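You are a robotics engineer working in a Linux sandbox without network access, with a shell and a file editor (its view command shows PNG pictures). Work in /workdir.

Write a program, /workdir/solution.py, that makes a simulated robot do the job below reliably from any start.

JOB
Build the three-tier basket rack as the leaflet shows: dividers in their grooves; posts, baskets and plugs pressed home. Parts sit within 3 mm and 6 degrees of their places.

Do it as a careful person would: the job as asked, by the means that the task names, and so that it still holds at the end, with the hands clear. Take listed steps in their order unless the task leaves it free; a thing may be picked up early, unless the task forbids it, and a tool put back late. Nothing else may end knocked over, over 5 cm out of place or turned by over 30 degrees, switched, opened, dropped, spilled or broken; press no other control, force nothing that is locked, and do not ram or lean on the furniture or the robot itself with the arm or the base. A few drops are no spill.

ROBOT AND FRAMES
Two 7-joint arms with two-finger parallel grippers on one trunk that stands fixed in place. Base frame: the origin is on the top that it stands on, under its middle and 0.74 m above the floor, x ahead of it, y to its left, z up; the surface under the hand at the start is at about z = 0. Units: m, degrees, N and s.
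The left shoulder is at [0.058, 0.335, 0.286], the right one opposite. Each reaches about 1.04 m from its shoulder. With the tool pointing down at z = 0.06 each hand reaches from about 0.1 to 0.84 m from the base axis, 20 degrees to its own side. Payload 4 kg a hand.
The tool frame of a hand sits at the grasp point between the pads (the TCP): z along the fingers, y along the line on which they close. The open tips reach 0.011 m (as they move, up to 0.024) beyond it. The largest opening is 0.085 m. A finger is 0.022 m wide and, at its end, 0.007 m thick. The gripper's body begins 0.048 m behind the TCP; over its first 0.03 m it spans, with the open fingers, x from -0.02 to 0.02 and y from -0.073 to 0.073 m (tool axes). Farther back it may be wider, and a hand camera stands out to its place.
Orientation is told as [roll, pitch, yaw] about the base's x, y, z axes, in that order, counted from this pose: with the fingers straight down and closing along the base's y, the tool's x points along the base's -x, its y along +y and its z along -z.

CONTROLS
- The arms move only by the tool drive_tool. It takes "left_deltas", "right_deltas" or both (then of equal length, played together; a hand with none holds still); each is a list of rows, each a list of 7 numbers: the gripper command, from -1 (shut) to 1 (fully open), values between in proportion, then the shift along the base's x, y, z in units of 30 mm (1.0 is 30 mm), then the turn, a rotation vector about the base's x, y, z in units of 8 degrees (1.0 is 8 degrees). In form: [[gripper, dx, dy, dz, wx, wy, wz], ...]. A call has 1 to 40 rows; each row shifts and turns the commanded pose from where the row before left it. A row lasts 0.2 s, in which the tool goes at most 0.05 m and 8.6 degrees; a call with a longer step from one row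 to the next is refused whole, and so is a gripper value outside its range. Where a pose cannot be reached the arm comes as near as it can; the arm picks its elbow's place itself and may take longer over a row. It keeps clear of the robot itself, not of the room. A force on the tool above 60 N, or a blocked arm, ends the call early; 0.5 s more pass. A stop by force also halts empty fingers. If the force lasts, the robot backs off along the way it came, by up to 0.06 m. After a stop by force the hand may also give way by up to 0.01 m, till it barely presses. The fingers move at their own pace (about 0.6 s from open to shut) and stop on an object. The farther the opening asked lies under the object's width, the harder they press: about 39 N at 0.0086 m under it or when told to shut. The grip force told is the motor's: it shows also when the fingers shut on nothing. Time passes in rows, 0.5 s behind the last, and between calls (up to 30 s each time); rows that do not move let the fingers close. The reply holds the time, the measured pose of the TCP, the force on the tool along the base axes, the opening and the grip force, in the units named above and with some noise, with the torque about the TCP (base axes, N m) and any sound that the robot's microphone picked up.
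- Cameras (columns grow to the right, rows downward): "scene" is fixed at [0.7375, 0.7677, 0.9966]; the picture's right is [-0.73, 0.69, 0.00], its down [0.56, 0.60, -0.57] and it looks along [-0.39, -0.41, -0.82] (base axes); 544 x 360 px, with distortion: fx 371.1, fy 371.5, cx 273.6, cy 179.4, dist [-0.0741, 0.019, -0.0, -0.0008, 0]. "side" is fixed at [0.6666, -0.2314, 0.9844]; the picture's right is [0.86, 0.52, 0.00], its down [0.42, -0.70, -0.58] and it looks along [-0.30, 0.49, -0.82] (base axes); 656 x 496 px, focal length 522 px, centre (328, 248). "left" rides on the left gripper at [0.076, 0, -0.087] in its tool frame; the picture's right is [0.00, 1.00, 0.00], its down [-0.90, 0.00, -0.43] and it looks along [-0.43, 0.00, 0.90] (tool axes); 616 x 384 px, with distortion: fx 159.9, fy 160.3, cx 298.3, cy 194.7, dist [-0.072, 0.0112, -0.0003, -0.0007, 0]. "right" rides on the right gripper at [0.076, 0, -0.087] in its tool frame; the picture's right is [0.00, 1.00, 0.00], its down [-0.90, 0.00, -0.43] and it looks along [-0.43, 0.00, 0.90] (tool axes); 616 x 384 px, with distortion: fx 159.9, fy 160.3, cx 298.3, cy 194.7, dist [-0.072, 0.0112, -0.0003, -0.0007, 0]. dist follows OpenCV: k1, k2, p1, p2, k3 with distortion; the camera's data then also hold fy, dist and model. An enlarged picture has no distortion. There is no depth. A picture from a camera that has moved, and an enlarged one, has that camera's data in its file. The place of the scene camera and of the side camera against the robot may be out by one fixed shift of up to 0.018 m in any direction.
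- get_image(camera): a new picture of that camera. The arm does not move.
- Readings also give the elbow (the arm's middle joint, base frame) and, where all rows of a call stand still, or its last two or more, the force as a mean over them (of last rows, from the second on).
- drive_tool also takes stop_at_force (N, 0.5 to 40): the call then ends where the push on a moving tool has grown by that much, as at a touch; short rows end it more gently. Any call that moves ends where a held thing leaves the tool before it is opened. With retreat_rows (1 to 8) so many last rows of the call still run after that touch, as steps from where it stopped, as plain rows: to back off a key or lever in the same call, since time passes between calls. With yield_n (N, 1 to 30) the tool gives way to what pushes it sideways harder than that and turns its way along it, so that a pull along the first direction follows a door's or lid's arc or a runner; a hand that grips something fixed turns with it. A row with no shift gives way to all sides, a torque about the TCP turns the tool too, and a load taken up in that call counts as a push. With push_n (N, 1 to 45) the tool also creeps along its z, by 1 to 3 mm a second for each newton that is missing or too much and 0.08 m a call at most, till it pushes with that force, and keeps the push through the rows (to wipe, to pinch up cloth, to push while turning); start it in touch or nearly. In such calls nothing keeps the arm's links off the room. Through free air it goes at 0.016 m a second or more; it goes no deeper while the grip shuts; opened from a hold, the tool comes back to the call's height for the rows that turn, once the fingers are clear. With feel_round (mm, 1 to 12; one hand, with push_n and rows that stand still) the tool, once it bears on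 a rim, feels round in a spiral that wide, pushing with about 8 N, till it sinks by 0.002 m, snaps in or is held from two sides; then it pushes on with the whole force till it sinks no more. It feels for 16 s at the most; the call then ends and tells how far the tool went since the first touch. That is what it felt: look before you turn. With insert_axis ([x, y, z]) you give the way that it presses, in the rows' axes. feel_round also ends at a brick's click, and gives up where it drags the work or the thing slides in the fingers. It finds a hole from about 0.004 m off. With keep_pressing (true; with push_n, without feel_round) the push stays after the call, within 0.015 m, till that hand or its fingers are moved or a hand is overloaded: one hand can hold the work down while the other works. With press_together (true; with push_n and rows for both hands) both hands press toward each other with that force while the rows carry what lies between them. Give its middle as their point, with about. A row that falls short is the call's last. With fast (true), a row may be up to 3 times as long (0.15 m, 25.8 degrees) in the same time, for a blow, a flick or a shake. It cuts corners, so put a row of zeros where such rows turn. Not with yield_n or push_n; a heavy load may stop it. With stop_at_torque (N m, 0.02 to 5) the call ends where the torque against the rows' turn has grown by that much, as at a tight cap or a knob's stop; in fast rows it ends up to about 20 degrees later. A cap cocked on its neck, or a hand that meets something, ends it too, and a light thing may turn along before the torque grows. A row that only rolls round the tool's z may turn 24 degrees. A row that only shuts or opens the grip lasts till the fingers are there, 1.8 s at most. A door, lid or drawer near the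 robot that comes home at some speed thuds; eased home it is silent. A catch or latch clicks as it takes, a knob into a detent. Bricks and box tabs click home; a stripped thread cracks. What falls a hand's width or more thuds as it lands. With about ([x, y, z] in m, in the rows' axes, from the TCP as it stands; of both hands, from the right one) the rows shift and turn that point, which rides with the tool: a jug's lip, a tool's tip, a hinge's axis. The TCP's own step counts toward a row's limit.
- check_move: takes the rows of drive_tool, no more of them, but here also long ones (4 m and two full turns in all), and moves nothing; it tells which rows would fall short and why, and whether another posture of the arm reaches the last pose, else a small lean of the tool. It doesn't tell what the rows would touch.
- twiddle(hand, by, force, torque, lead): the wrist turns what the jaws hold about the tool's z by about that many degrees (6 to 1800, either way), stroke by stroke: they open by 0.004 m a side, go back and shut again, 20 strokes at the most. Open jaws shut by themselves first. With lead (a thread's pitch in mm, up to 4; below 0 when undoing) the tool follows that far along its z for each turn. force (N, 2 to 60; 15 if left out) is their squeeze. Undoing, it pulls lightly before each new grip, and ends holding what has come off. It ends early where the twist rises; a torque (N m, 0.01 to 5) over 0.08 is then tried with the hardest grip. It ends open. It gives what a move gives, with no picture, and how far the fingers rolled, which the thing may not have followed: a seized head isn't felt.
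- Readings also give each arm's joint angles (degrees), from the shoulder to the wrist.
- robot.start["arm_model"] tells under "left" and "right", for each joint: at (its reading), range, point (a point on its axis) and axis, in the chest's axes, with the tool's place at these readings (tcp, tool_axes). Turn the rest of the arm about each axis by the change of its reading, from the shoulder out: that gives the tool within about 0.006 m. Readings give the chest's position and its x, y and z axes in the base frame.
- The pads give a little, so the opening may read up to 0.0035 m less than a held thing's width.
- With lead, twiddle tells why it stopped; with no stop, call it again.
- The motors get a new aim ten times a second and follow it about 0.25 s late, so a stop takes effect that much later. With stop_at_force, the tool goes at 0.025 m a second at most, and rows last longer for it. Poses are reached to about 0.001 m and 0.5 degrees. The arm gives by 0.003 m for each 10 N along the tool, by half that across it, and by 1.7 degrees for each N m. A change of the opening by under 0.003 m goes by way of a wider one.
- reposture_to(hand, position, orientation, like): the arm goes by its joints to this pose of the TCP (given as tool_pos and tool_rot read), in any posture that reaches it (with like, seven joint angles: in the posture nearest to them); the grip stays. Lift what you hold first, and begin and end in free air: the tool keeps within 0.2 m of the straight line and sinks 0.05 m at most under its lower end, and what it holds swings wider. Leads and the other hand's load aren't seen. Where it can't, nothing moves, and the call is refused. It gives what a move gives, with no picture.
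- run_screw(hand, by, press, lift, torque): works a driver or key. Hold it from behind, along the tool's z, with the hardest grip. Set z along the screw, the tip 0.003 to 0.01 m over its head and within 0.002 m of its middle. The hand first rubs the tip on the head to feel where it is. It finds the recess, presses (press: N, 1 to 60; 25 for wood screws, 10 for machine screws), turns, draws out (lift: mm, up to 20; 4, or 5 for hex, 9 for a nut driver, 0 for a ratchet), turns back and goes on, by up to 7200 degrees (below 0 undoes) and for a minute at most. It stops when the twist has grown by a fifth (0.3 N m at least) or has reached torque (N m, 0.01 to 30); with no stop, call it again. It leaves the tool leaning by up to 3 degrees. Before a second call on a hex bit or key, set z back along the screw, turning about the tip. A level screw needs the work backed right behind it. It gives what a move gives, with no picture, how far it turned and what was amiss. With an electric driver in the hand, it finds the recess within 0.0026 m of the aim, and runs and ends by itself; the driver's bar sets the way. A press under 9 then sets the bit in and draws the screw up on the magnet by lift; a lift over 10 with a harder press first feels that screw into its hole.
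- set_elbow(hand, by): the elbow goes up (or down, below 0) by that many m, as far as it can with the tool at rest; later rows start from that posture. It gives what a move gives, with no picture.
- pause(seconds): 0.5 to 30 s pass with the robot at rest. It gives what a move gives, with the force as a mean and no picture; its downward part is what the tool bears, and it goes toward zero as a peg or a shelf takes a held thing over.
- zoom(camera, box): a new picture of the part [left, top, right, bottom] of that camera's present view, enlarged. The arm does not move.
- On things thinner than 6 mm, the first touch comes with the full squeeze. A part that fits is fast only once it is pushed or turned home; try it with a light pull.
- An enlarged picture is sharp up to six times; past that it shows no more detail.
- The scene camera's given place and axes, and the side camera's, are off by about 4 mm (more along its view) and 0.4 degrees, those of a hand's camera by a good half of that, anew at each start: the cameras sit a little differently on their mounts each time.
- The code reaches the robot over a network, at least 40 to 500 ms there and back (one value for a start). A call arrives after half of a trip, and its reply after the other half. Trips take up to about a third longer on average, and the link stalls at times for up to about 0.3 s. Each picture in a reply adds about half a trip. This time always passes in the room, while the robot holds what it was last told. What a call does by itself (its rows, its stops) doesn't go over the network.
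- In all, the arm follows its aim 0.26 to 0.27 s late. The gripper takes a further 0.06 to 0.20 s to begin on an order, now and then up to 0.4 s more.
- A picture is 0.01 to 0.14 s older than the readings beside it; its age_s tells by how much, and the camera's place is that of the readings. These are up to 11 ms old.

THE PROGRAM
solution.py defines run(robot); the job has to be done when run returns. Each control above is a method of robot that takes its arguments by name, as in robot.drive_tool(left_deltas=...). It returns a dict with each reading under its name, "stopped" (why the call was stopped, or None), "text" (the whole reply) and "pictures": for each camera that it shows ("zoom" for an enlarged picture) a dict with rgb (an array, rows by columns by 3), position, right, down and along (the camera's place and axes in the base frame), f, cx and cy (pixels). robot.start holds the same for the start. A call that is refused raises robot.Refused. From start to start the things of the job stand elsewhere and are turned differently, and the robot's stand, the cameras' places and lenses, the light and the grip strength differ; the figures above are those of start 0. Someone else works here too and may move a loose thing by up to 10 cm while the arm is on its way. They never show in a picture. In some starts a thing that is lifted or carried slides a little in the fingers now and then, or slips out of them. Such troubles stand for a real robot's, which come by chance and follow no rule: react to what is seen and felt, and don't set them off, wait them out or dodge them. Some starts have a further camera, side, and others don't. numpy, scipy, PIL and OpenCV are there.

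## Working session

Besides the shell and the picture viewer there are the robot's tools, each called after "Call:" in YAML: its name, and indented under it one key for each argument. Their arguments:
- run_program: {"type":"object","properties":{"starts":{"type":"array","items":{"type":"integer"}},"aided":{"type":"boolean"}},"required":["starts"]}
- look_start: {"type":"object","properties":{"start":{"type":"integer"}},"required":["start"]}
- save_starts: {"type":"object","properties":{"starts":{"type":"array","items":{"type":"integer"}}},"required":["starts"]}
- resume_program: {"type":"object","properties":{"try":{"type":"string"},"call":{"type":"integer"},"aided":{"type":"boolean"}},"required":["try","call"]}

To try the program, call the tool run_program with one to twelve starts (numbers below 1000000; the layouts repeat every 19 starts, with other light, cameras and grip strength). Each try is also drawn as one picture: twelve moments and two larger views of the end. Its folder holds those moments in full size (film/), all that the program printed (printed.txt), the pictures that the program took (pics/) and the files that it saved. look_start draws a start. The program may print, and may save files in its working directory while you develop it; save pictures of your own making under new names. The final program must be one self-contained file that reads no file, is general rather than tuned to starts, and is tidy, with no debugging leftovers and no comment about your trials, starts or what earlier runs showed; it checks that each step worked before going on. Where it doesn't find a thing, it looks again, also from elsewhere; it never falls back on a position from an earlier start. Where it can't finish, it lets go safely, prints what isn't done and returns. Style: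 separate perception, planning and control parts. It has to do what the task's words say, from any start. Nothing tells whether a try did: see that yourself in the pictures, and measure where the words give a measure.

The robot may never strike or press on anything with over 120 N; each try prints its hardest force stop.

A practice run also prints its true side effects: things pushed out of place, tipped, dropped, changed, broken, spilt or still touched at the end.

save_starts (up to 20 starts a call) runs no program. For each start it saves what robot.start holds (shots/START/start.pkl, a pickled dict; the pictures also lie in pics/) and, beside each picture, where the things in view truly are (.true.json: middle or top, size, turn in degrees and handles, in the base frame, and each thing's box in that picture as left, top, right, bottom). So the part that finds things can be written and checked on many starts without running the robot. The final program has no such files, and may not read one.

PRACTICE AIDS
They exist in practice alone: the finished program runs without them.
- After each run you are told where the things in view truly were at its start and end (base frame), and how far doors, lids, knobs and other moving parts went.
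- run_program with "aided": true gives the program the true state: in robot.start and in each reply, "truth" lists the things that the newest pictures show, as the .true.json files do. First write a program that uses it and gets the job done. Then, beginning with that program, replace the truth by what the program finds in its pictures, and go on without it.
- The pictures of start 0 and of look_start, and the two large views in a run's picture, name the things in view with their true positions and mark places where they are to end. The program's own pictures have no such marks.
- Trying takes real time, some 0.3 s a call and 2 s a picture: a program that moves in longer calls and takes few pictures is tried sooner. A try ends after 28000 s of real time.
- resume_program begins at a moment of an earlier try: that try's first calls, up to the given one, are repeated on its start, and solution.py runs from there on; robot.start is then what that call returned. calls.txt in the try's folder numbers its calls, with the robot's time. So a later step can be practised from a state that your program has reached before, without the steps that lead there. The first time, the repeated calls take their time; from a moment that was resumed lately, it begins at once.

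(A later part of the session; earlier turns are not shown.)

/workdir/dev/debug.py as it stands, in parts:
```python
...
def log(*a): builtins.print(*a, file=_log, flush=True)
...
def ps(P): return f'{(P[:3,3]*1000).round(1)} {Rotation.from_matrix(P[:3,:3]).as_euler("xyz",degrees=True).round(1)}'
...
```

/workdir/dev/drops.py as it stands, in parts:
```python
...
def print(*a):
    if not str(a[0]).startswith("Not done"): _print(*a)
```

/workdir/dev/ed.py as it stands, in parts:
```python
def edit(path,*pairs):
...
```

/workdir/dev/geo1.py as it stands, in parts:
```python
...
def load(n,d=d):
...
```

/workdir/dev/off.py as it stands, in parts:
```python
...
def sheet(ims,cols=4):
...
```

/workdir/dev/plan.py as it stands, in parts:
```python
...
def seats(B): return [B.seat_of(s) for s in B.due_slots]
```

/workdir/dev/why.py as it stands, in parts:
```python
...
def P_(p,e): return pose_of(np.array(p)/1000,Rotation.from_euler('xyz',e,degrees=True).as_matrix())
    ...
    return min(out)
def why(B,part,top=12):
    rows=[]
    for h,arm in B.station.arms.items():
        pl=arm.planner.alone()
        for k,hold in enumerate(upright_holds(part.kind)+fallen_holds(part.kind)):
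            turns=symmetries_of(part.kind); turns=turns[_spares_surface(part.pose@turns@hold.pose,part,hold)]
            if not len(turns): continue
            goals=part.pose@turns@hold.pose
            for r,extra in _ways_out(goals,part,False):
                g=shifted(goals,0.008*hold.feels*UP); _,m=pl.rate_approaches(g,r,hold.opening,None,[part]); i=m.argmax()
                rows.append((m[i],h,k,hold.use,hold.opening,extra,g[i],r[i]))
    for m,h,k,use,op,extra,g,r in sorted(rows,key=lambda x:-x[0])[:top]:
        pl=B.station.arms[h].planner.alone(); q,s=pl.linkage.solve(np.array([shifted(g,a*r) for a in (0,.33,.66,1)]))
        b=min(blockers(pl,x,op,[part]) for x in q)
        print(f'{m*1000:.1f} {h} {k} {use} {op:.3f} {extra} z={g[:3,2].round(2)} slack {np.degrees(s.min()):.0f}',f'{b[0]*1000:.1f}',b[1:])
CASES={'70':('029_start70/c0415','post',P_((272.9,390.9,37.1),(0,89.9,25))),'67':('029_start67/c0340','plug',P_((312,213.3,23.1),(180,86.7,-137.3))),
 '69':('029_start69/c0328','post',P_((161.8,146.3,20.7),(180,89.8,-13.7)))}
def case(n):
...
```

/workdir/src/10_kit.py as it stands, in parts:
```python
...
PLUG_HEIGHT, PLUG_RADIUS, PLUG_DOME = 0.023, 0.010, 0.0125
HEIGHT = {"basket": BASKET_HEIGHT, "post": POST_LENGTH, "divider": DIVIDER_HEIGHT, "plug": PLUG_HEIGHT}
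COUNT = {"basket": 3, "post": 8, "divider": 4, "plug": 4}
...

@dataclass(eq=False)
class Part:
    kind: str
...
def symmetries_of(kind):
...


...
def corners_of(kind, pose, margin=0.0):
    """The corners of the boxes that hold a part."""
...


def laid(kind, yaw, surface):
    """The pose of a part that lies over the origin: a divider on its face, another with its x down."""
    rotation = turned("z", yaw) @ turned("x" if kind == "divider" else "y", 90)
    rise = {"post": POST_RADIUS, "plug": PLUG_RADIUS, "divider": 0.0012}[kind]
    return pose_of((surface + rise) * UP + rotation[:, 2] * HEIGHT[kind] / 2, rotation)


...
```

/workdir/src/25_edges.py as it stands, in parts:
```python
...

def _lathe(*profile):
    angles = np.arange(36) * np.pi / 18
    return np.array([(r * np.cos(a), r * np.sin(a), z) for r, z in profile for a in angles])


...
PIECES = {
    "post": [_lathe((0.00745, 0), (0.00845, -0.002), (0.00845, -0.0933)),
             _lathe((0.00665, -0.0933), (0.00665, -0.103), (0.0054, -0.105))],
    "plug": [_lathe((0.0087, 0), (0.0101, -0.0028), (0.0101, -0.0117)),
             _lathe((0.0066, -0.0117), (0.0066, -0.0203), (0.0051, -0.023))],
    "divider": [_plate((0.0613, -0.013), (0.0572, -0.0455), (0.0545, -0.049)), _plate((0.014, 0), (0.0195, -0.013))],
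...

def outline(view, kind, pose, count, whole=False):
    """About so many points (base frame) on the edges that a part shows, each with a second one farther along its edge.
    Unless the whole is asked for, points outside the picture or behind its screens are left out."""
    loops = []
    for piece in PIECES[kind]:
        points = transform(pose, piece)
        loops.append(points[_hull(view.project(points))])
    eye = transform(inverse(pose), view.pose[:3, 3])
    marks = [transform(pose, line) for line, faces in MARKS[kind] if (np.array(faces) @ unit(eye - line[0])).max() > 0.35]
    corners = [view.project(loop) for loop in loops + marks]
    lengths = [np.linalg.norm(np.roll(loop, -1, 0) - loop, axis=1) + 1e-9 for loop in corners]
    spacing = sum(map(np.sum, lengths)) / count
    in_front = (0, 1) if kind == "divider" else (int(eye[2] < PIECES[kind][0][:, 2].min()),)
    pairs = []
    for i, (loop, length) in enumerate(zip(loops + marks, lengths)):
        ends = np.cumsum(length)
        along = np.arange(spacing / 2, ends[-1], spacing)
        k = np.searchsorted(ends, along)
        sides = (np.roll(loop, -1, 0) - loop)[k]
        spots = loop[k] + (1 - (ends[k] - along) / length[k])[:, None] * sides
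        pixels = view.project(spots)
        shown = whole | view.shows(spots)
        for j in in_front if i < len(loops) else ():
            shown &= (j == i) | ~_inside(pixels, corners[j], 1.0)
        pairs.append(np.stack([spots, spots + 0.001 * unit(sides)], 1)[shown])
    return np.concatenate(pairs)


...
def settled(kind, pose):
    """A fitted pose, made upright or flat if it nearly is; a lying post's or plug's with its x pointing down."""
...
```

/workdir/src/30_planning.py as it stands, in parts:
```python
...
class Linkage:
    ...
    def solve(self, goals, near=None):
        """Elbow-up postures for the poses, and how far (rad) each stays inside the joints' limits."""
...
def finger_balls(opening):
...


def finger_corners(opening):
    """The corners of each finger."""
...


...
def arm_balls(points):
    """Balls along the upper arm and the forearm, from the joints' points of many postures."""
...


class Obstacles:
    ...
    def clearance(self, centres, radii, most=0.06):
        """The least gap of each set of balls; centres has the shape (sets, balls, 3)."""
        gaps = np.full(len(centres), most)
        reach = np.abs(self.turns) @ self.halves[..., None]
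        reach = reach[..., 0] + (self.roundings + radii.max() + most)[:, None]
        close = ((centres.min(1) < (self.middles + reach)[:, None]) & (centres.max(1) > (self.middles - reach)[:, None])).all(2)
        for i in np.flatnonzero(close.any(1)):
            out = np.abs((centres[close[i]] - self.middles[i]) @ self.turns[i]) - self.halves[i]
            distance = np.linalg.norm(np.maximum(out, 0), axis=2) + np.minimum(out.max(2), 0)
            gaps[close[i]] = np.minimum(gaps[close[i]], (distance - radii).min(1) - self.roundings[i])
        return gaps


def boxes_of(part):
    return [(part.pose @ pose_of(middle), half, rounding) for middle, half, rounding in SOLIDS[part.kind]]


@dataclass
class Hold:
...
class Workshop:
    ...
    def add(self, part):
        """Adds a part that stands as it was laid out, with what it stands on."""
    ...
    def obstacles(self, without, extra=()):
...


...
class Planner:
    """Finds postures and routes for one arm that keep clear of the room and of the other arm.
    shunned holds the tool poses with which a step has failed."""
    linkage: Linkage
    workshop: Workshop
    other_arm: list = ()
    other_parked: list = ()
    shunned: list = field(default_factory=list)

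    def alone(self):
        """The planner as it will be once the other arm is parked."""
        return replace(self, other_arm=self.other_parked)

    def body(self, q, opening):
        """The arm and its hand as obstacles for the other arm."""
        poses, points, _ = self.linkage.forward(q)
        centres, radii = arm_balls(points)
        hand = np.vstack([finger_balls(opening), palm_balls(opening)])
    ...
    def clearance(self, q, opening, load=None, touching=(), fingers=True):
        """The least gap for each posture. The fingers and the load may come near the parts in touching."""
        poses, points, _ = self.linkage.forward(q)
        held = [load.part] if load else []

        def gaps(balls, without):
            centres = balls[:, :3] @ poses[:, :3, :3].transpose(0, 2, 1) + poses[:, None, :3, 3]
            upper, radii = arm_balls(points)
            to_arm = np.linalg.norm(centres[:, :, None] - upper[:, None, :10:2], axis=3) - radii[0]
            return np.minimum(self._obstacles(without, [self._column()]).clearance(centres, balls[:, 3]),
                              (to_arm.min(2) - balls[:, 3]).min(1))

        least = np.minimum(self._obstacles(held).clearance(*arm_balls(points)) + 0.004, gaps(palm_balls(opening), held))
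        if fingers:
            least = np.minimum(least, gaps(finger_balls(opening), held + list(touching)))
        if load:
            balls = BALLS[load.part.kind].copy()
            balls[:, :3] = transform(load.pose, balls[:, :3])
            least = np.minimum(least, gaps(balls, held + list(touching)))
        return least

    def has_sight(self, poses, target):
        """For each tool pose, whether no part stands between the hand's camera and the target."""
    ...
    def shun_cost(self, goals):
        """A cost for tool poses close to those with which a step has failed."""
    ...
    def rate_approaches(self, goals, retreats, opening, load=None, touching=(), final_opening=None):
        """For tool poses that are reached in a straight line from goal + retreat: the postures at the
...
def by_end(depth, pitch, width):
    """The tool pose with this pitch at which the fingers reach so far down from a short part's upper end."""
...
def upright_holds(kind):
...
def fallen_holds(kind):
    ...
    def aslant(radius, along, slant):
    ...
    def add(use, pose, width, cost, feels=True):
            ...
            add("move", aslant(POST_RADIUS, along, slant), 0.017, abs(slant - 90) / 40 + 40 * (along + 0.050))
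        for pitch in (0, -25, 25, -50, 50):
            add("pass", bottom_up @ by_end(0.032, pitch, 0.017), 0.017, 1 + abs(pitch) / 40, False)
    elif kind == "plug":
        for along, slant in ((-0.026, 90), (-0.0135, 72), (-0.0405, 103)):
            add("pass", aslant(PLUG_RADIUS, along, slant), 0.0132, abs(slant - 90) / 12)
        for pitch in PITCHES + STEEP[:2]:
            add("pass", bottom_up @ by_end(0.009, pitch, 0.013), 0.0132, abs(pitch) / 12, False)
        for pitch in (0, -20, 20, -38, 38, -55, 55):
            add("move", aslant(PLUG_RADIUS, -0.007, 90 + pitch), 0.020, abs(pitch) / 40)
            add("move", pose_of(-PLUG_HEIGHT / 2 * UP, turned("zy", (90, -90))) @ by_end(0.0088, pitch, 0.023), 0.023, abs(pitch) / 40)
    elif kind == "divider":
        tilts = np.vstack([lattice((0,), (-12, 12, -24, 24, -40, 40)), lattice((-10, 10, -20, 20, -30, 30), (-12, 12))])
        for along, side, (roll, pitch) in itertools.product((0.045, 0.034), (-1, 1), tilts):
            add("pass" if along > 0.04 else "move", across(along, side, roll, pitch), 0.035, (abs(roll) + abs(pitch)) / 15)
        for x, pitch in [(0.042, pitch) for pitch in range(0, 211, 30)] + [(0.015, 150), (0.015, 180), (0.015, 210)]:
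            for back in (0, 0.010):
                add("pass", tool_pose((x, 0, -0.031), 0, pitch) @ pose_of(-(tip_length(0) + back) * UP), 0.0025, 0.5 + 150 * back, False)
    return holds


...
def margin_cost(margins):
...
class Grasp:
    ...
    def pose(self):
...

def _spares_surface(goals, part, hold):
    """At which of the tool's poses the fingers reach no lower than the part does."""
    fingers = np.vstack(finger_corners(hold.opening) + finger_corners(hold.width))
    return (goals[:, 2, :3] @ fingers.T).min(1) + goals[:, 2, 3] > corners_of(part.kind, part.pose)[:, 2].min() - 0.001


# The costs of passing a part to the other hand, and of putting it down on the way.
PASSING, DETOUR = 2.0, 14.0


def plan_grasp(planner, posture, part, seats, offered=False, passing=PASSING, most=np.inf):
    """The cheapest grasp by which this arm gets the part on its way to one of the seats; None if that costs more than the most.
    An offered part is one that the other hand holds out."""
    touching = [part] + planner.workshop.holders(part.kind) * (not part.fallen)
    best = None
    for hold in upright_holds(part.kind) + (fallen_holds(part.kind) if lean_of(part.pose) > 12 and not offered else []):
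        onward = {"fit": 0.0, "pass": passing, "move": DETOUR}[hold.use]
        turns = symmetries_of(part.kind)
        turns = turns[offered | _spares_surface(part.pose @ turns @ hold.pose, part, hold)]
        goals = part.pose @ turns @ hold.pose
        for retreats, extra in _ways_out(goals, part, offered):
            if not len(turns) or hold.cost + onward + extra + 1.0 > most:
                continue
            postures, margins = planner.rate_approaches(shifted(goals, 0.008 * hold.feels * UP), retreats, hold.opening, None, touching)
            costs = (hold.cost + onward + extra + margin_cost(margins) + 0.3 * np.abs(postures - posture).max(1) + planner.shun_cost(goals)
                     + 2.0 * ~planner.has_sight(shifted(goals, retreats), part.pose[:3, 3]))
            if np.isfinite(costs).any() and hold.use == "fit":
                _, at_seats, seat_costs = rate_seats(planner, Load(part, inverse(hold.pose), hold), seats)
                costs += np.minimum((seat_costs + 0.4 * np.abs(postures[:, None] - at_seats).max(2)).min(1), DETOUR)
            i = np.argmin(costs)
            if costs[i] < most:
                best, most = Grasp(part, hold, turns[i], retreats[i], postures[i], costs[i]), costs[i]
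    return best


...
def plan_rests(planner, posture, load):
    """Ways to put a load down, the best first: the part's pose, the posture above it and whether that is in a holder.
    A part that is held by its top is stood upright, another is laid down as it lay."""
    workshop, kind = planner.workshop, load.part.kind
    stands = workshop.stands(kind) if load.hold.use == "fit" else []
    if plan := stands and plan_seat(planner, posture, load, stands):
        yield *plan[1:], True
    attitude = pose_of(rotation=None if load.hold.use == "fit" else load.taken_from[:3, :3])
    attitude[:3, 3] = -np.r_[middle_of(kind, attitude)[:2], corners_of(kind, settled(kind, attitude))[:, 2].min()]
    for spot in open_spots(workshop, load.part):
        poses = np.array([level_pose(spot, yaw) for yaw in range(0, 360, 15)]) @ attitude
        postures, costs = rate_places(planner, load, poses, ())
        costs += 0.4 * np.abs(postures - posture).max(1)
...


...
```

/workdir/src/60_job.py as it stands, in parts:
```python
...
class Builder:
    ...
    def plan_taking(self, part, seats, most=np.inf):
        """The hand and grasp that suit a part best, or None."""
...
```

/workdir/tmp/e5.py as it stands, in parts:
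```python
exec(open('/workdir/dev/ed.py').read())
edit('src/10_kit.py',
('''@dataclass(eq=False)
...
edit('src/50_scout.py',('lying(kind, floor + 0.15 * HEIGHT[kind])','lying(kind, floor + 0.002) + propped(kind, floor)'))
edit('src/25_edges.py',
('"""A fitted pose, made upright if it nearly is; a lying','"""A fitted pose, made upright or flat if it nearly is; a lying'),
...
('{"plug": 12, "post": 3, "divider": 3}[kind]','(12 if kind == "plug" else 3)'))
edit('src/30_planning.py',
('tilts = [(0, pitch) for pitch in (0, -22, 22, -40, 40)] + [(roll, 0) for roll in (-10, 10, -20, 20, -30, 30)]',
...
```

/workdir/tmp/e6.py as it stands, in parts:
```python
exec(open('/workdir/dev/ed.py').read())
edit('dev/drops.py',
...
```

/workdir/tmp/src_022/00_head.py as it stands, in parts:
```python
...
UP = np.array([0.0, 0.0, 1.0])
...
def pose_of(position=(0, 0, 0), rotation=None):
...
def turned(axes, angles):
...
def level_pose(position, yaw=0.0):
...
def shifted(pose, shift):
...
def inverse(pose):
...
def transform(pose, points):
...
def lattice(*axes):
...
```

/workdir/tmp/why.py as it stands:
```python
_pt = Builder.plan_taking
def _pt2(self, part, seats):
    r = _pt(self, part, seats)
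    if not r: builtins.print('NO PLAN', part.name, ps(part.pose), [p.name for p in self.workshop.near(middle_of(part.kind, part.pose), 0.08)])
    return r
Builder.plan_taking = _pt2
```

```bash
cd /workdir && python - <<'EOF'
s=open('/workdir/dev/why.py').read()
s=s.replace("_,m=pl.rate_approaches(g,r,hold.opening,None,[part]); i=m.argmax()","m=full(pl,g,r,hold.opening,part); i=m.argmax()")
s=s.replace("def why(","""def full(pl,g,r,op,part):
    m=np.full(len(g),0.03)
    for a in (0,.33,.66,1):
        q,s=pl.linkage.solve(shifted(g,a*r)); m=np.minimum(m,np.minimum((np.degrees(s)-2.5)*.002,pl.clearance(q,op,None,[pl.workshop.ground,part])))
    return m
def why(""")
open('/workdir/dev/why.py','w').write(s)
EOF
OMP_NUM_THREADS=1 python dev/why.py 70 67 69; python - <<'EOF'
import pickle
s=pickle.load(open('/workdir/shots/0/start.pkl','rb')); print(s['arm_model']['left']['range'])
EOF
```

```text
== 70
-1.3 left 79 pass 0.031 0 z=[-0.38 -0.18 -0.91] slack 3 -1.3 ('fing', 'blue basket')
-1.3 left 79 pass 0.031 3.0 z=[-0.38 -0.18 -0.91] slack 3 -1.3 ('fing', 'blue basket')
-3.0 left 136 move 0.024 0 z=[-0.45 -0.21 -0.87] slack 15 -3.0 ('fing', 'divider')
-3.0 left 136 move 0.024 3.0 z=[-0.45 -0.21 -0.87] slack 15 -3.0 ('fing', 'divider')
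-3.1 left 80 pass 0.024 0 z=[-0.38 -0.18 -0.91] slack 3 -3.1 ('fing', 'divider')
-3.1 left 80 pass 0.024 3.0 z=[-0.38 -0.18 -0.91] slack 3 -3.1 ('fing', 'divider')
-4.9 left 116 move 0.024 0 z=[-0.45 -0.21 -0.87] slack 19 -4.9 ('fing', 'blue basket')
-4.9 left 116 move 0.024 3.0 z=[-0.45 -0.21 -0.87] slack 19 -4.9 ('fing', 'blue basket')
-5.1 left 40 fit 0.024 0 z=[-0.52 -0.24 -0.82] slack 21 -5.1 ('palm', 'blue basket')
-5.1 left 40 fit 0.024 3.0 z=[-0.52 -0.24 -0.82] slack 21 -5.1 ('palm', 'blue basket')
-5.1 left 63 pass 0.031 0 z=[-0.38 -0.18 -0.91] slack 5 -5.1 ('fing', 'divider')
-5.2 left 63 pass 0.031 3.0 z=[-0.38 -0.18 -0.91] slack 5 -5.2 ('fing', 'divider')
== 67
-7.5 left 139 move 0.027 3.0 z=[-0.63 -0.58 -0.53] slack 5 -7.5 ('palm', 'blue basket')
-9.3 left 141 move 0.027 3.0 z=[-0.63 -0.58 -0.53] slack 37 -9.3 ('palm', 'ground')
-9.4 left 138 move 0.034 3.0 z=[-0.63 -0.58 -0.53] slack 5 -9.4 ('palm', 'blue basket')
-9.4 left 140 move 0.034 3.0 z=[-0.63 -0.58 -0.53] slack 37 -9.4 ('palm', 'blue basket')
-9.9 left 129 move 0.030 3.0 z=[-0.64  0.67 -0.37] slack 4 -9.9 ('fing', 'leg')
-9.9 right 129 move 0.030 3.0 z=[-0.64  0.67 -0.37] slack 30 -9.9 ('fing', 'leg')
-10.5 right 113 move 0.030 3.0 z=[-0.63  0.65 -0.42] slack 31 -10.5 ('fing', 'leg')
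-10.5 left 113 move 0.030 3.0 z=[-0.63  0.65 -0.42] slack 4 -10.5 ('fing', 'leg')
-11.1 left 128 move 0.037 3.0 z=[-0.64  0.67 -0.37] slack 4 -11.1 ('fing', 'leg')
-11.1 right 128 move 0.037 3.0 z=[-0.64  0.67 -0.37] slack 30 -11.1 ('fing', 'leg')
-11.5 left 145 move 0.030 3.0 z=[-0.47  0.44 -0.76] slack 5 -11.5 ('fing', 'blue basket')
-11.5 left 143 move 0.030 3.0 z=[-0.47  0.44 -0.76] slack 39 -11.5 ('fing', 'blue basket')
== 69
-1.1 right 41 pass 0.031 0 z=[ 0. -0. -1.] slack 35 -1.1 ('fing', 'pink basket')
-1.1 right 41 pass 0.031 3.0 z=[ 0. -0. -1.] slack 35 -1.1 ('fing', 'pink basket')
-1.1 right 43 pass 0.031 0 z=[ 0. -0. -1.] slack 35 -1.1 ('fing', 'pink basket')
-1.1 right 43 pass 0.031 3.0 z=[ 0. -0. -1.] slack 35 -1.1 ('fing', 'pink basket')
-1.1 left 41 pass 0.031 0 z=[ 0. -0. -1.] slack 4 -1.1 ('fing', 'pink basket')
-1.1 left 41 pass 0.031 3.0 z=[ 0. -0. -1.] slack 4 -1.1 ('fing', 'pink basket')
-1.1 left 43 pass 0.031 0 z=[ 0. -0. -1.] slack 4 -1.1 ('fing', 'pink basket')
-1.1 left 43 pass 0.031 3.0 z=[ 0. -0. -1.] slack 4 -1.1 ('fing', 'pink basket')
-1.8 right 65 pass 0.031 0 z=[-0.41  0.1  -0.91] slack 49 -1.8 ('fing', 'pink basket')
-1.8 right 65 pass 0.031 3.0 z=[-0.41  0.1  -0.91] slack 49 -1.8 ('fing', 'pink basket')
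-1.8 right 67 pass 0.031 0 z=[-0.41  0.1  -0.91] slack 44 -1.8 ('fing', 'pink basket')
-1.8 right 67 pass 0.031 3.0 z=[-0.41  0.1  -0.91] slack 44 -1.8 ('fing', 'pink basket')
[[-175.0, 175.0], [-126.0, 126.0], [-175.0, 175.0], [2.0, 145.0], [-175.0, 175.0], [-117.0, 117.0], [-175.0, 175.0]]
```

```bash
cd /workdir; grep -n "@find plug\|PRINT plug\|choose_grasp ===== plug" runs/029_start68/log.txt | cut -c1-150 | head -30
```

```text
806:  @choose_grasp ===== plug [0.3294 0.5134 0.0229] left hold 0.00 use=fit open=0.040 cost 0.86 (1.0s)
832:  @choose_grasp ===== plug [0.4383 0.1054 0.035 ] left hold 0.00 use=fit open=0.040 cost 0.93 (0.3s)
850:PRINT plug on the yellow basket: the plug slipped from the fingers
902:  @find plug [ 381.9 -105.8   27.7] [   0.    64.5 -136.5] (18.4s)
903:  @choose_grasp ===== plug [ 0.3819 -0.1058  0.0277] right hold 0.50 use=move open=0.034 cost 17.97 (3.6s)
912:PRINT plug on the yellow basket: the plug was missed: the fingers shut at 0 mm
924:  @find plug [ 389.1 -107.8   26.9] [   0.    67.1 -102.9] (6.6s)
925:  @choose_grasp ===== plug [ 0.3891 -0.1078  0.0269] left hold 0.50 use=move open=0.034 cost 18.56 (3.7s)
938:PRINT plug on the yellow basket: the plug was missed: the fingers shut at 0 mm
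952:  @find plug [ 389.3 -107.9   26.8] [   0.    67.9 -100.4] (7.2s)
953:  @choose_grasp ===== plug [ 0.3893 -0.1079  0.0268] left hold 0.50 use=move open=0.034 cost 18.83 (3.9s)
964:PRINT plug on the yellow basket: the plug was missed: the fingers shut at 0 mm
978:  @find plug [ 389.6 -107.8   27. ] [  0.   67.1 -99.4] (6.8s)
979:  @choose_grasp ===== plug [ 0.3896 -0.1078  0.027 ] right hold 0.50 use=move open=0.034 cost 19.35 (4.0s)
987:PRINT plug on the yellow basket: the plug was missed: the fingers shut at 0 mm
999:  @find plug [ 389.5 -106.7   26.8] [ -0.   67.6 -98.3] (6.7s)
1000:  @choose_grasp ===== plug [ 0.3895 -0.1067  0.0268] right hold 3.00 use=move open=0.027 cost 20.46 (4.1s)
1010:PRINT plug on the yellow basket: the plug was missed: the fingers shut at 0 mm
1022:  @find plug [ 390.6 -104.7   27.1] [  0.   66.9 -94.2] (6.6s)
1023:  @choose_grasp ===== plug [ 0.3906 -0.1047  0.0271] right hold 0.50 use=move open=0.034 cost 21.33 (4.1s)
1032:PRINT plug on the yellow basket: the plug was missed: the fingers shut at 0 mm
1048:  @find plug [369.1 -97.9  27.1] [   0.    66.  -124.8] (6.7s)
1049:  @choose_grasp ===== plug [ 0.3691 -0.0979  0.0271] right hold 4.33 use=fit open=0.040 cost 8.84 (3.7s)
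1056:PRINT plug on the yellow basket: the plug was missed: the fingers met something
1067:  @find plug [369.1 -98.1  27.1] [   0.    66.3 -124.1] (6.7s)
1068:  @choose_grasp ===== plug [ 0.3691 -0.0981  0.0271] right hold 5.33 use=fit open=0.040 cost 12.19 (4.2s)
1097:  @choose_grasp ===== plug [0.451  0.0147 0.0351] left hold 0.00 use=fit open=0.040 cost 1.70 (0.4s)
1120:PRINT plug on the yellow basket: the plug slipped from the fingers
1136:  @find plug [220.5 -48.2  26.4] [ 0.  70.8 73.2] (6.5s)
1137:  @choose_grasp ===== plug [ 0.2205 -0.0482  0.0264] right hold 3.33 use=fit open=0.040 cost 4.01 (0.9s)
```

```bash
cd /workdir && sed -n '903,912p;925,938p;1049,1056p;1068,1080p;1137,1146p' runs/029_start68/log.txt | grep -v zoom | sed 's/STOP:stopped.*/STOP/; s/  */ /g' | cut -c1-190; cat > tmp/v.py <<'EOF'
exec(open('/workdir/dev/off.py').read())
import re
ims=[]
for run,line in (('029_start68',952),('029_start68',1048)):
    L=open(f'/workdir/runs/{run}/log.txt').read().split('\n')[:line]
    ns=[int(re.match(r'#(\d+)',l).group(1)) for l in L if '_examine' in l][-3:]
    print(run,ns)
    ims+=[cv2.resize(cv2.imread(f'/workdir/runs/{run}/c{n:04d}.png'),(500,312)) for n in ns]
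sheet(ims,3)
EOF
python tmp/v.py
```

```text
 @choose_grasp ===== plug [ 0.3819 -0.1058 0.0277] right hold 0.50 use=move open=0.034 cost 17.97 (3.6s)
#560 t=1218.0 r drive g=-0.20 d=[0. 0. 0.] -> [0.3917, -0.1003, 0.1516] [0.1, -20.0, -39.9] F[-0.3, 0.4, 0.5] T[-0.05, 0.01, -0.02] w=0.0341 
#561 t=1222.2 r repos err=[-0.6 -0.1 -0.4] dq=0.4 -> [0.3857, -0.1017, 0.0937] [0.0, -45.7, -136.5] F[0.0, 0.7, 0.0] T[-0.01, 0.01, 0.02] w=0.0341 
#562 t=1223.1 r repos err=[-0.4 -0. -0.3] dq=0.1 -> [0.3859, -0.1016, 0.0938] [0.0, -45.6, -136.4] F[-0.7, 0.1, 0.2] T[-0.02, -0.01, -0.01] w=0.0341 
#563 t=1225.9 r drive g=-0.20 d=[ 0.4 0. -41.7] stop=6 -> [0.3862, -0.1014, 0.0512] [0.0, -45.7, -136.4] F[-0.8, -0.1, -0.3] T[0.0, 0.02, 0.01] w=0.0341 
#564 t=1227.2 r drive g=-0.20 d=[ 0. 0. -12.] stop=2.5 -> [0.3873, -0.101, 0.047] [0.0, -45.7, -136.5] F[0.7, -0.1, 0.5] T[0.02, -0.03, 0.02] w=0.0341 STOP
#565 t=1228.6 r drive g=-1.00 d=[0. 0. 0.] -> [0.3863, -0.1021, 0.0486] [-0.1, -45.9, -136.4] F[-2.3, -2.6, 3.0] T[0.0, 0.05, 0.03] w=0.0 
#566 t=1230.1 r drive g=-0.20 d=[0. 0. 0.] -> [0.3862, -0.1021, 0.0487] [-0.1, -45.9, -136.4] F[-0.3, 0.5, -0.1] T[0.05, -0.01, -0.03] w=0.034 
#567 t=1231.8 r drive g=-0.20 d=[ 0. 0. 50.] -> [0.3862, -0.1023, 0.0986] [-0.1, -45.4, -136.4] F[-0.6, 0.4, -0.2] T[0.01, 0.0, 0.0] w=0.034 
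PRINT plug on the yellow basket: the plug was missed: the fingers shut at 0 mm
 @choose_grasp ===== plug [ 0.3891 -0.1078 0.0269] left hold 0.50 use=move open=0.034 cost 18.56 (3.7s)
#576 t=1259.2 r repos err=[-0.1 -0.4 0. ] dq=1.6 -> [0.3299, -0.3304, 0.38] [0.1, 0.1, -140.2] F[0.0, -0.8, 1.2] T[0.0, -0.01, -0.01] w=0.034 
#577 t=1260.2 l drive g=-0.20 d=[0. 0. 0.] -> [0.3702, 0.68, 0.3598] [-0.2, 0.1, -140.0] F[0.0, 0.1, 0.7] T[0.0, 0.0, 0.02] w=0.0341 
#578 t=1263.0 l repos err=[-0. -0.3 0.1] dq=0.2 -> [0.5634, 0.2474, 0.2425] [25.0, -17.8, -137.5] F[0.4, 0.0, 0.2] T[-0.02, 0.0, -0.01] w=0.0341 
#579 t=1265.6 l repos err=[-0.1 -0.1 -0.1] dq=1.0 -> [0.3902, -0.1026, 0.1435] [-0.1, -42.8, -102.8] F[-0.6, -0.6, 0.1] T[0.01, 0.03, -0.01] w=0.0341 
#580 t=1267.0 l repos err=[-0.2 0.4 -0.2] dq=1.0 -> [0.3901, -0.1021, 0.0934] [-0.1, -42.8, -102.9] F[-0.3, 0.0, -0.3] T[0.01, -0.01, 0.02] w=0.0341 
#581 t=1267.8 l repos err=[0. 0.3 0.3] dq=0.3 -> [0.3903, -0.1022, 0.0939] [0.0, -42.8, -102.9] F[-0.3, -0.7, 0.0] T[-0.01, 0.02, -0.04] w=0.0341 
#582 t=1270.7 l drive g=-0.20 d=[ -0. -0.3 -42.3] stop=6 -> [0.3894, -0.1034, 0.0519] [-0.1, -42.8, -102.9] F[-0.2, -0.1, 0.0] T[-0.02, -0.02, -0.01] w=0.0341 
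#583 t=1271.6 l repos err=[ 0. 0. -0.] dq=0.3 -> [0.3903, -0.1025, 0.0516] [0.0, -42.8, -102.9] F[0.1, -0.4, 0.6] T[-0.01, 0.06, -0.03] w=0.0341 
#584 t=1272.7 l drive g=-0.20 d=[ 0. 0. -12.] stop=2.5 -> [0.3903, -0.1024, 0.0504] [0.0, -42.8, -102.9] F[-0.5, 0.2, 0.1] T[0.0, -0.02, 0.01] w=0.0341 STOP
#585 t=1274.1 l drive g=-1.00 d=[0. 0. 0.] -> [0.3901, -0.1027, 0.0505] [0.0, -42.8, -102.9] F[-1.0, -0.8, 1.5] T[0.0, 0.01, -0.02] w=0.0002 
#586 t=1275.4 l drive g=-0.20 d=[0. 0. 0.] -> [0.3902, -0.1025, 0.0504] [0.0, -42.8, -102.9] F[0.2, 0.6, 0.6] T[-0.01, -0.02, 0.01] w=0.0341 
#587 t=1277.0 l drive g=-0.20 d=[ 0. 0. 50.] -> [0.3908, -0.1038, 0.1008] [0.0, -42.8, -103.0] F[0.1, -0.3, -0.3] T[0.02, -0.04, -0.02] w=0.0341 
PRINT plug on the yellow basket: the plug was missed: the fingers shut at 0 mm
 @choose_grasp ===== plug [ 0.3691 -0.0979 0.0271] right hold 4.33 use=fit open=0.040 cost 8.84 (3.7s)
#668 t=1495.3 r drive g=-0.05 d=[0. 0. 0.] -> [0.3773, -0.0894, 0.1515] [0.1, -19.8, -40.0] F[0.1, 0.1, -0.6] T[0.0, -0.02, 0.03] w=0.0409 
#669 t=1498.0 r repos err=[-0. -0. -0.2] dq=0.8 -> [0.3322, -0.1265, 0.094] [-10.8, 1.2, -87.9] F[-0.7, -0.1, 0.2] T[0.01, 0.0, -0.01] w=0.0409 
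#670 t=1500.7 r repos err=[-0.2 0. -0.2] dq=0.3 -> [0.3841, -0.1243, 0.085] [-27.6, 9.8, -142.9] F[0.0, 0.5, -0.3] T[0.04, 0.02, -0.03] w=0.0409 
#671 t=1501.5 r repos err=[-0.3 0.1 -0. ] dq=0.5 -> [0.384, -0.1242, 0.0852] [-27.6, 9.8, -142.8] F[0.1, 0.3, -1.1] T[0.01, -0.02, 0.06] w=0.0409 
#672 t=1505.0 r drive g=-0.05 d=[-15. 16.8 -44.5] stop=6 -> [0.3712, -0.1103, 0.0451] [-27.5, 9.8, -142.8] F[-0.5, 0.6, 1.4] T[-0.03, 0.0, 0.0] w=0.0409 STOP
#673 t=1506.8 r drive g=-0.05 d=[ 15.3 -17. 44.5] -> [0.3855, -0.126, 0.0908] [-27.5, 9.8, -142.8] F[0.0, 0.0, 0.6] T[0.01, 0.0, -0.02] w=0.0409 
PRINT plug on the yellow basket: the plug was missed: the fingers met something
 @choose_grasp ===== plug [ 0.3691 -0.0981 0.0271] right hold 5.33 use=fit open=0.040 cost 12.19 (4.2s)
#682 t=1539.6 r repos err=[-0.3 -0.2 -0.2] dq=0.2 -> [0.3543, -0.1325, 0.0992] [5.4, -9.9, -178.7] F[0.4, 0.0, -0.3] T[-0.01, 0.02, 0.02] w=0.0409 
#683 t=1545.3 r repos err=[ 0.7 0.2 -0.5] dq=1.6 -> [0.3884, -0.1219, 0.0852] [27.2, 0.8, 43.3] F[-0.4, -0.7, 0.2] T[0.03, 0.02, -0.03] w=0.0409 
#684 t=1546.2 r repos err=[ 0.6 0.2 -0.3] dq=0.1 -> [0.3883, -0.1219, 0.0854] [27.2, 0.8, 43.3] F[-0.2, 0.8, 0.9] T[0.01, -0.01, 0.01] w=0.0409 
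#685 t=1549.5 r drive g=-0.05 d=[-16.1 16.6 -44.1] stop=6 -> [0.3736, -0.106, 0.0431] [27.0, 0.7, 43.3] F[0.1, -1.9, 4.6] T[-0.07, -0.11, 0.0] w=0.0414 
#686 t=1550.4 r repos err=[ 1.3 -0.6 1.8] dq=1.3 -> [0.3735, -0.1059, 0.0431] [27.0, 0.6, 43.2] F[1.0, -2.4, 5.0] T[-0.08, -0.11, 0.0] w=0.0414 
#687 t=1551.3 r repos err=[ 1.2 -0.5 1.9] dq=1.2 -> [0.3734, -0.1058, 0.0432] [27.0, 0.6, 43.2] F[0.9, -1.0, 4.0] T[-0.09, -0.08, -0.05] w=0.0414 
#688 t=1552.2 r repos err=[ 1.1 -0.4 2. ] dq=0.3 -> [0.3733, -0.1057, 0.0433] [27.0, 0.6, 43.3] F[-1.3, -2.0, 5.2] T[-0.08, -0.08, -0.06] w=0.0414 
#689 t=1553.5 r drive g=-1.00 d=[0. 0. 0.] -> [0.3721, -0.1044, 0.0423] [27.7, 0.6, 43.3] F[-1.2, 0.7, 2.7] T[0.05, 0.06, -0.01] w=0.0205 
#690 t=1556.7 r drive g=-1.00 d=[ 15.6 -16.8 44.5] stop=12 -> [0.3882, -0.1217, 0.0867] [27.4, 0.6, 43.2] F[-0.5, 0.4, -0.3] T[0.01, -0.02, 0.01] w=0.0205 
#691 t=1558.3 r repos err=[0.2 0.1 0.3] dq=0.6 -> [0.3454, -0.0547, 0.0872] [27.5, 0.6, 43.3] F[-0.9, 0.0, 0.3] T[-0.01, 0.0, 0.0] w=0.0205 
#692 t=1562.3 r repos err=[0.1 0.2 0.7] dq=0.2 -> [0.3988, 0.0018, 0.2057] [-19.6, 6.9, 137.2] F[0.3, 0.1, -1.3] T[-0.02, -0.02, 0.01] w=0.0205 
#693 t=1565.8 r repos err=[0.4 0.3 0.2] dq=4.6 -> [0.2767, 0.1762, 0.4656] [-0.1, 63.9, -120.4] F[-0.6, 0.0, 0.4] T[0.0, 0.01, -0.01] w=0.0205 
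 @choose_grasp ===== plug [ 0.2205 -0.0482 0.0264] right hold 3.33 use=fit open=0.040 cost 4.01 (0.9s)
#733 t=1663.7 r repos err=[ 0.1 0.3 -0.5] dq=1.5 -> [0.2378, -0.0402, 0.0866] [16.1, 29.1, 86.3] F[0.1, -0.4, 0.1] T[-0.02, -0.03, -0.03] w=0.0406 
#734 t=1664.6 r repos err=[ 0.2 0.2 -0.6] dq=1.0 -> [0.2379, -0.0403, 0.0865] [16.1, 29.1, 86.4] F[0.2, -0.3, 0.0] T[0.01, -0.01, -0.02] w=0.0406 
#735 t=1668.1 r drive g=-0.05 d=[-12.2 2.3 -47.9] stop=6 -> [0.2267, -0.0376, 0.0422] [16.0, 29.1, 86.3] F[0.2, 0.7, 0.8] T[0.0, -0.03, 0.01] w=0.0406 STOP
#736 t=1669.8 r drive g=-0.05 d=[12. -2.5 48.5] -> [0.2383, -0.041, 0.0904] [16.0, 29.0, 86.3] F[1.3, 0.7, 0.6] T[-0.01, 0.01, 0.03] w=0.0406 
PRINT plug on the yellow basket: the plug was missed: the fingers met something
#737 t=1677.6 r repos err=[ 0.2 0.4 -0. ] dq=0.5 -> [0.2409, -0.0313, 0.2613] [0.0, -12.1, -140.0] F[-1.0, 0.1, -0.1] T[-0.02, 0.02, -0.01] w=0.0406 
 @search plug 0.67@[221, -55, 23] 0.34@[343, 37, 23] 0.34@[348, -112, 21] 0.33@[346, -14, 24] (1.2s)
#739 t=1681.3 r repos err=[ 0.2 -0.3 -0.5] dq=1.4 -> [0.2208, -0.0571, 0.1521] [-0.1, -20.0, -99.8] F[-0.2, 0.1, -0.2] T[0.0, 0.01, 0.02] w=0.0406 
029_start68 [594, 596, 598]
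029_start68 [663, 665, 667]
```

View /workdir/tmp/m.png

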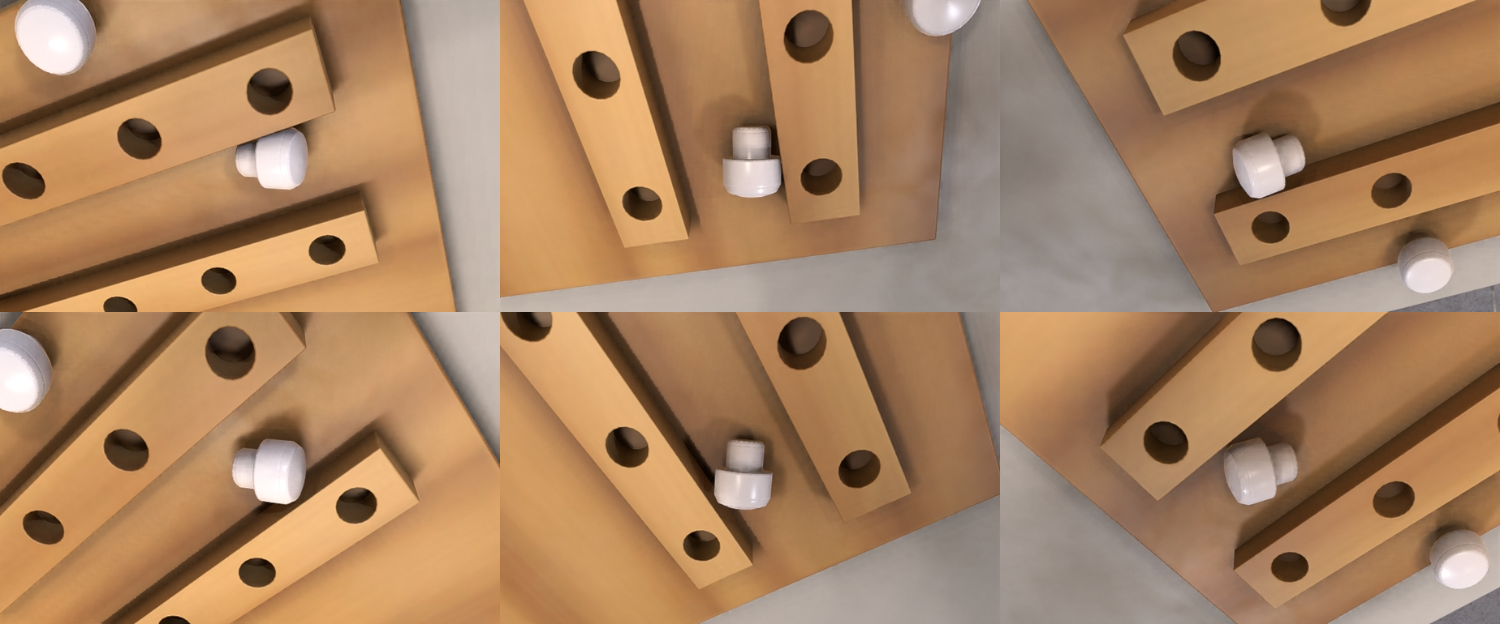

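```bash
cd /workdir && sed -n 1,120p src/00_head.py
```

```text
"""Builds the three-tier basket rack.

The parts of this file, in order: the kit's measures, perception, planning, control and the job.
Poses are 4 x 4 matrices in the base frame; lengths are in m, angles in degrees unless named otherwise.
"""
import heapq
import itertools
from collections import Counter
from contextlib import contextmanager
from copy import copy
from dataclasses import dataclass, field, replace

import cv2
import numpy as np
from scipy.optimize import least_squares
from scipy.spatial.transform import Rotation

HANDS = ("left", "right")
UP = np.array([0.0, 0.0, 1.0])


class Trouble(Exception):
    """A step did not work."""


class Refusal(Trouble):
    """The robot would not begin a move."""


class Lost(Trouble):
    """A part is not where it was thought to be; it may be round the place."""

    def __init__(self, part, what, place=None):
        super().__init__(f"the {part.name} {what}")
        self.part, self.place = part, part.pose[:3, 3] if place is None else place


class Hopeless(Exception):
    """The job cannot go on."""


# ======================================================================================
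# Poses
# ======================================================================================

def pose_of(position=(0, 0, 0), rotation=None):
    pose = np.eye(4)
    pose[:3, 3] = position
    if rotation is not None:
        pose[:3, :3] = rotation
    return pose


def turned(axes, angles):
    return Rotation.from_euler(axes, angles, degrees=True).as_matrix()


def level_pose(position, yaw=0.0):
    return pose_of(position, turned("z", yaw))


FINGERS_DOWN = np.diag([-1.0, 1.0, -1.0])


def tool_pose(position, yaw=0.0, pitch=0.0, roll=0.0):
    return pose_of(position, turned("xyz", [roll, pitch, yaw]) @ FINGERS_DOWN)


def shifted(pose, shift):
    moved = pose.copy()
    moved[..., :3, 3] += shift
    return moved


def inverse(pose):
    return np.linalg.inv(pose)


def transform(pose, points):
    return np.asarray(points, float) @ pose[:3, :3].T + pose[:3, 3]


def nudged(pose, step):
    """The pose after a shift and a rotation vector (rad), both in its own axes."""
    return pose @ pose_of(step[:3], Rotation.from_rotvec(step[3:6]).as_matrix())


def yaw_of(pose):
    return bearing_of(pose[:3, 0])


def lean_of(pose):
    return np.degrees(np.arccos(np.clip(pose[2, 2], -1, 1)))


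def angle_between(a, b):
    return np.degrees(Rotation.from_matrix(a[:3, :3].T @ b[:3, :3]).magnitude())


def gap_between(a, b):
    return np.linalg.norm(a[:3, 3] - b[:3, 3])


def unit(vectors):
    vectors = np.asarray(vectors, float)
    return vectors / np.maximum(np.linalg.norm(vectors, axis=-1, keepdims=True), 1e-12)


def bearing_of(direction):
    return np.degrees(np.arctan2(direction[1], direction[0]))


def lattice(*axes):
    return np.array(list(itertools.product(*axes)), float)


def box_corners(middle, half):
    return np.asarray(middle, float) + lattice((-1, 1), (-1, 1), (-1, 1)) * half
```

```bash
cd /workdir && cp -r src tmp/src_029b && python - <<'EOF'
exec(open('/workdir/dev/ed.py').read())
# the parts' shapes move to the kit
s=open('src/25_edges.py').read()
i,j=s.index('def _lathe'),s.index('def outline(')
shapes=s[i:j]; open('src/25_edges.py','w').write(s[:i]+s[j:])
edit('src/10_kit.py',('@dataclass(eq=False)\nclass Part:',shapes+'@dataclass(eq=False)\nclass Part:'),
('def laid(kind','''def underside(kind, pose):
    """The height of a part's lowest point."""
    return (transform(pose, np.vstack(PIECES[kind])) if kind in PIECES else corners_of(kind, pose))[:, 2].min()


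def laid(kind'''))
edit('src/30_planning.py',
('''        return gaps


def boxes_of''','''        return gaps


def centres_at(poses, balls):
    return balls[:, :3] @ poses[:, :3, :3].transpose(0, 2, 1) + poses[:, None, :3, 3]


def boxes_of'''),
('''            centres = balls[:, :3] @ poses[:, :3, :3].transpose(0, 2, 1) + poses[:, None, :3, 3]
            upper, radii = arm_balls(points)
''','''            centres, (upper, radii) = centres_at(poses, balls), arm_balls(points)
'''),
('''    shunned holds the tool poses with which a step has failed."""''','''    shunned holds the tool poses with which a step has failed; the fingers may come closer to things by the leeway."""'''),
('''    shunned: list = field(default_factory=list)
''','''    shunned: list = field(default_factory=list)
    leeway: float = 0.0
'''),
('gaps(finger_balls(opening), held + list(touching)))','gaps(finger_balls(opening), held + list(touching)) + self.leeway)'),
(('        for pitch in (0, -20, 20, -38, 38, -55, 55):','    elif kind == "divider":\n        tilts'),'''        edge, endwise = pose_of((PLUG_RADIUS, 0, -0.0117)), pose_of(-PLUG_HEIGHT / 2 * UP, turned("zy", (90, -90)))
        for tilt, pitch in lattice((0, PLUG_TILT), (0, -20, 20, -38, 38, -55, 55, -64, 64)):
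            level = edge @ pose_of(rotation=turned("y", tilt)) @ inverse(edge)
            add("move", level @ aslant(PLUG_RADIUS, -0.007, 90 + pitch), 0.0215, abs(pitch) / 40)
            add("move", level @ endwise @ by_end(0.0088, pitch, 0.023), 0.023, 1 + abs(pitch) / 40)
'''),
(('def _spares_surface','# The costs of passing'),'''def _spares_surface(goals, part, hold):
    """At which of the tool's poses the fingers reach no lower than the part does."""
    fingers = np.vstack(finger_corners(hold.opening) + finger_corners(hold.width))
    return (goals[:, 2, :3] @ fingers.T).min(1) + goals[:, 2, 3] > underside(part.kind, part.pose) - 0.0005


def _slides(goal, part, hold):
    """Level moves of a tool's pose, with their costs, after which a lying part still slides into the hold as the fingers shut."""
    pads, play = pose_of(transform(goal, 0.016 * UP)), (hold.opening - hold.width) / 2 - 0.0015
    most = np.degrees(np.arctan2(play, 0.006 if part.kind == "plug" else 0.018))
    return [(pads @ level_pose(aside * play * goal[:3, 1] * (1, 1, 0), askew * most) @ inverse(pads), 3.0 * (abs(aside) + abs(askew)))
            for aside, askew in lattice(*[np.linspace(-1, 1, 7)] * 2) if abs(aside) + abs(askew) < 1.1]


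def _turns(obstacles, part, hold, offered):
    """The turns that suit a part's frame to a hold and leave room for the fingers, and their costs."""
    turns = symmetries_of(part.kind)
    turns = turns[offered | _spares_surface(part.pose @ turns @ hold.pose, part, hold)]
    costs = np.zeros(len(turns))
    if len(turns) and part.fallen and not offered:
        turns, costs = map(np.array, zip(*[(inverse(part.pose) @ slide @ part.pose @ turn, cost)
                                           for turn in turns for slide, cost in _slides(part.pose @ turn @ hold.pose, part, hold)]))
    fingers = finger_balls(hold.opening)
    roomy = obstacles.clearance(centres_at(part.pose @ turns @ hold.pose, fingers), fingers[:, 3], 0.0) > -0.001
    return turns[roomy], costs[roomy]


'''),
('''    best = None
    for hold in upright_holds(part.kind) +''','''    obstacles = planner.workshop.obstacles([planner.workshop.ground, *touching])
    planner, best = replace(planner, leeway=0.0025 * part.examined), None
    for hold in upright_holds(part.kind) +'''),
('''        turns = symmetries_of(part.kind)
        turns = turns[offered | _spares_surface(part.pose @ turns @ hold.pose, part, hold)]
        goals = part.pose @ turns @ hold.pose
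        for retreats''','''        if hold.cost + onward + 1.0 > most:
            continue
        turns, strays = _turns(obstacles, part, hold, offered)
        goals = part.pose @ turns @ hold.pose
        for retreats'''),
('''            costs = (hold.cost + onward + extra + margin_cost(margins) + 0.3 * np.abs(postures - posture).max(1) + planner.shun_cost(goals)
                     + 2.0 * ~planner.has_sight(shifted(goals, retreats), part.pose[:3, 3]))''','''            costs = (hold.cost + onward + extra + strays + margin_cost(margins) + 0.3 * np.abs(postures - posture).max(1)
                     + planner.shun_cost(goals) + 2.0 * ~planner.has_sight(shifted(goals, retreats), part.pose[:3, 3]))'''),
('corners_of(kind, settled(kind, attitude))[:, 2].min()]','underside(kind, attitude)]'),
)
edit('src/10_kit.py',('HEIGHT = {"basket"','PLUG_TILT = 23.0  # by which a plug that lies may rest on the end of its stem\nHEIGHT = {"basket"'))
EOF
cat > tmp/t.py <<'EOF'
exec(open('/workdir/dev/why.py').read())
CASES['68a']=('029_start68/c0598','plug',P_((389.3,-107.9,26.8),(0,67.9,-100.4)))
CASES['68b']=('029_start68/c0667','plug',P_((369.1,-97.9,27.1),(0,66,-124.8)))
CASES['68c']=('029_start68/c0667','plug',P_((220.5,-48.2,26.4),(0,70.8,73.2)))
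CASES['67b']=('029_start67/c0340','plug',P_((364.8,170.2,27.5),(0,67.2,-54)))
CASES['67c']=('029_start67/c0340','plug',P_((364.8,370.2,22.1),(0,90,-54)))
for n in sys.argv[1:] or CASES:
    B,part=case(n); t=time.time(); p=B.plan_taking(part,seats(B))
    if p:
        g=p[1]; low=transform(g.pose,np.vstack(finger_corners(g.hold.opening)))[:,2].min()
        print(n,p[0],g.hold.use,f'{g.hold.opening:.3f} hold {g.hold.cost:.1f} cost {g.cost:.1f} z={g.pose[:3,2].round(2)} y={g.pose[:3,1].round(2)} low {low:.4f} under {underside(part.kind,part.pose):.4f} turn',ps(g.turn),f'{time.time()-t:.1f}s')
    else: print(n,None,f'{time.time()-t:.1f}s')
EOF
OMP_NUM_THREADS=1 python tmp/t.py
```

```text
70 left pass 0.031 hold 0.6 cost 8.0 z=[-0.4  -0.14 -0.91] y=[ 0.33 -0.94 -0.  ] low 0.0305 under 0.0285 turn [ -0.  -10.2  -0.5] [ 5.66  0.   -0.01] 0.9s
67 None 2.6s
69 None 0.6s
68a right fit 0.040 hold 5.3 cost 13.5 z=[ 0.17 -0.18 -0.97] y=[-0.49  0.84 -0.24] low 0.0135 under 0.0130 turn [0.4 2.5 0.9] [-50.39   3.06 171.5 ] 1.7s
68b right fit 0.040 hold 5.3 cost 10.2 z=[-0.16  0.17 -0.97] y=[ 0.73 -0.64 -0.24] low 0.0144 under 0.0128 turn [ 0.  0. -0.] [  0.   0. -15.] 1.6s
68c right fit 0.040 hold 3.3 cost 4.5 z=[-0.15 -0.49 -0.86] y=[ 0.96 -0.29  0.  ] low 0.0141 under 0.0130 turn [0. 0. 0.] [  0.   0. 180.] 1.3s
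67b right fit 0.040 hold 2.7 cost 8.1 z=[-0.58 -0.01 -0.82] y=[ 0.01 -1.    0.  ] low 0.0145 under 0.0135 turn [ 0.4 -2.1  1. ] [  49.63   -8.7  -161.32] 4.0s
67c left pass 0.027 hold 1.5 cost 4.9 z=[-0.24  0.2  -0.95] y=[-0.64 -0.77 -0.  ] low 0.0139 under 0.0120 turn [ 0.   6.7 -0.8] [-14.17   0.     0.  ] 1.3s
```

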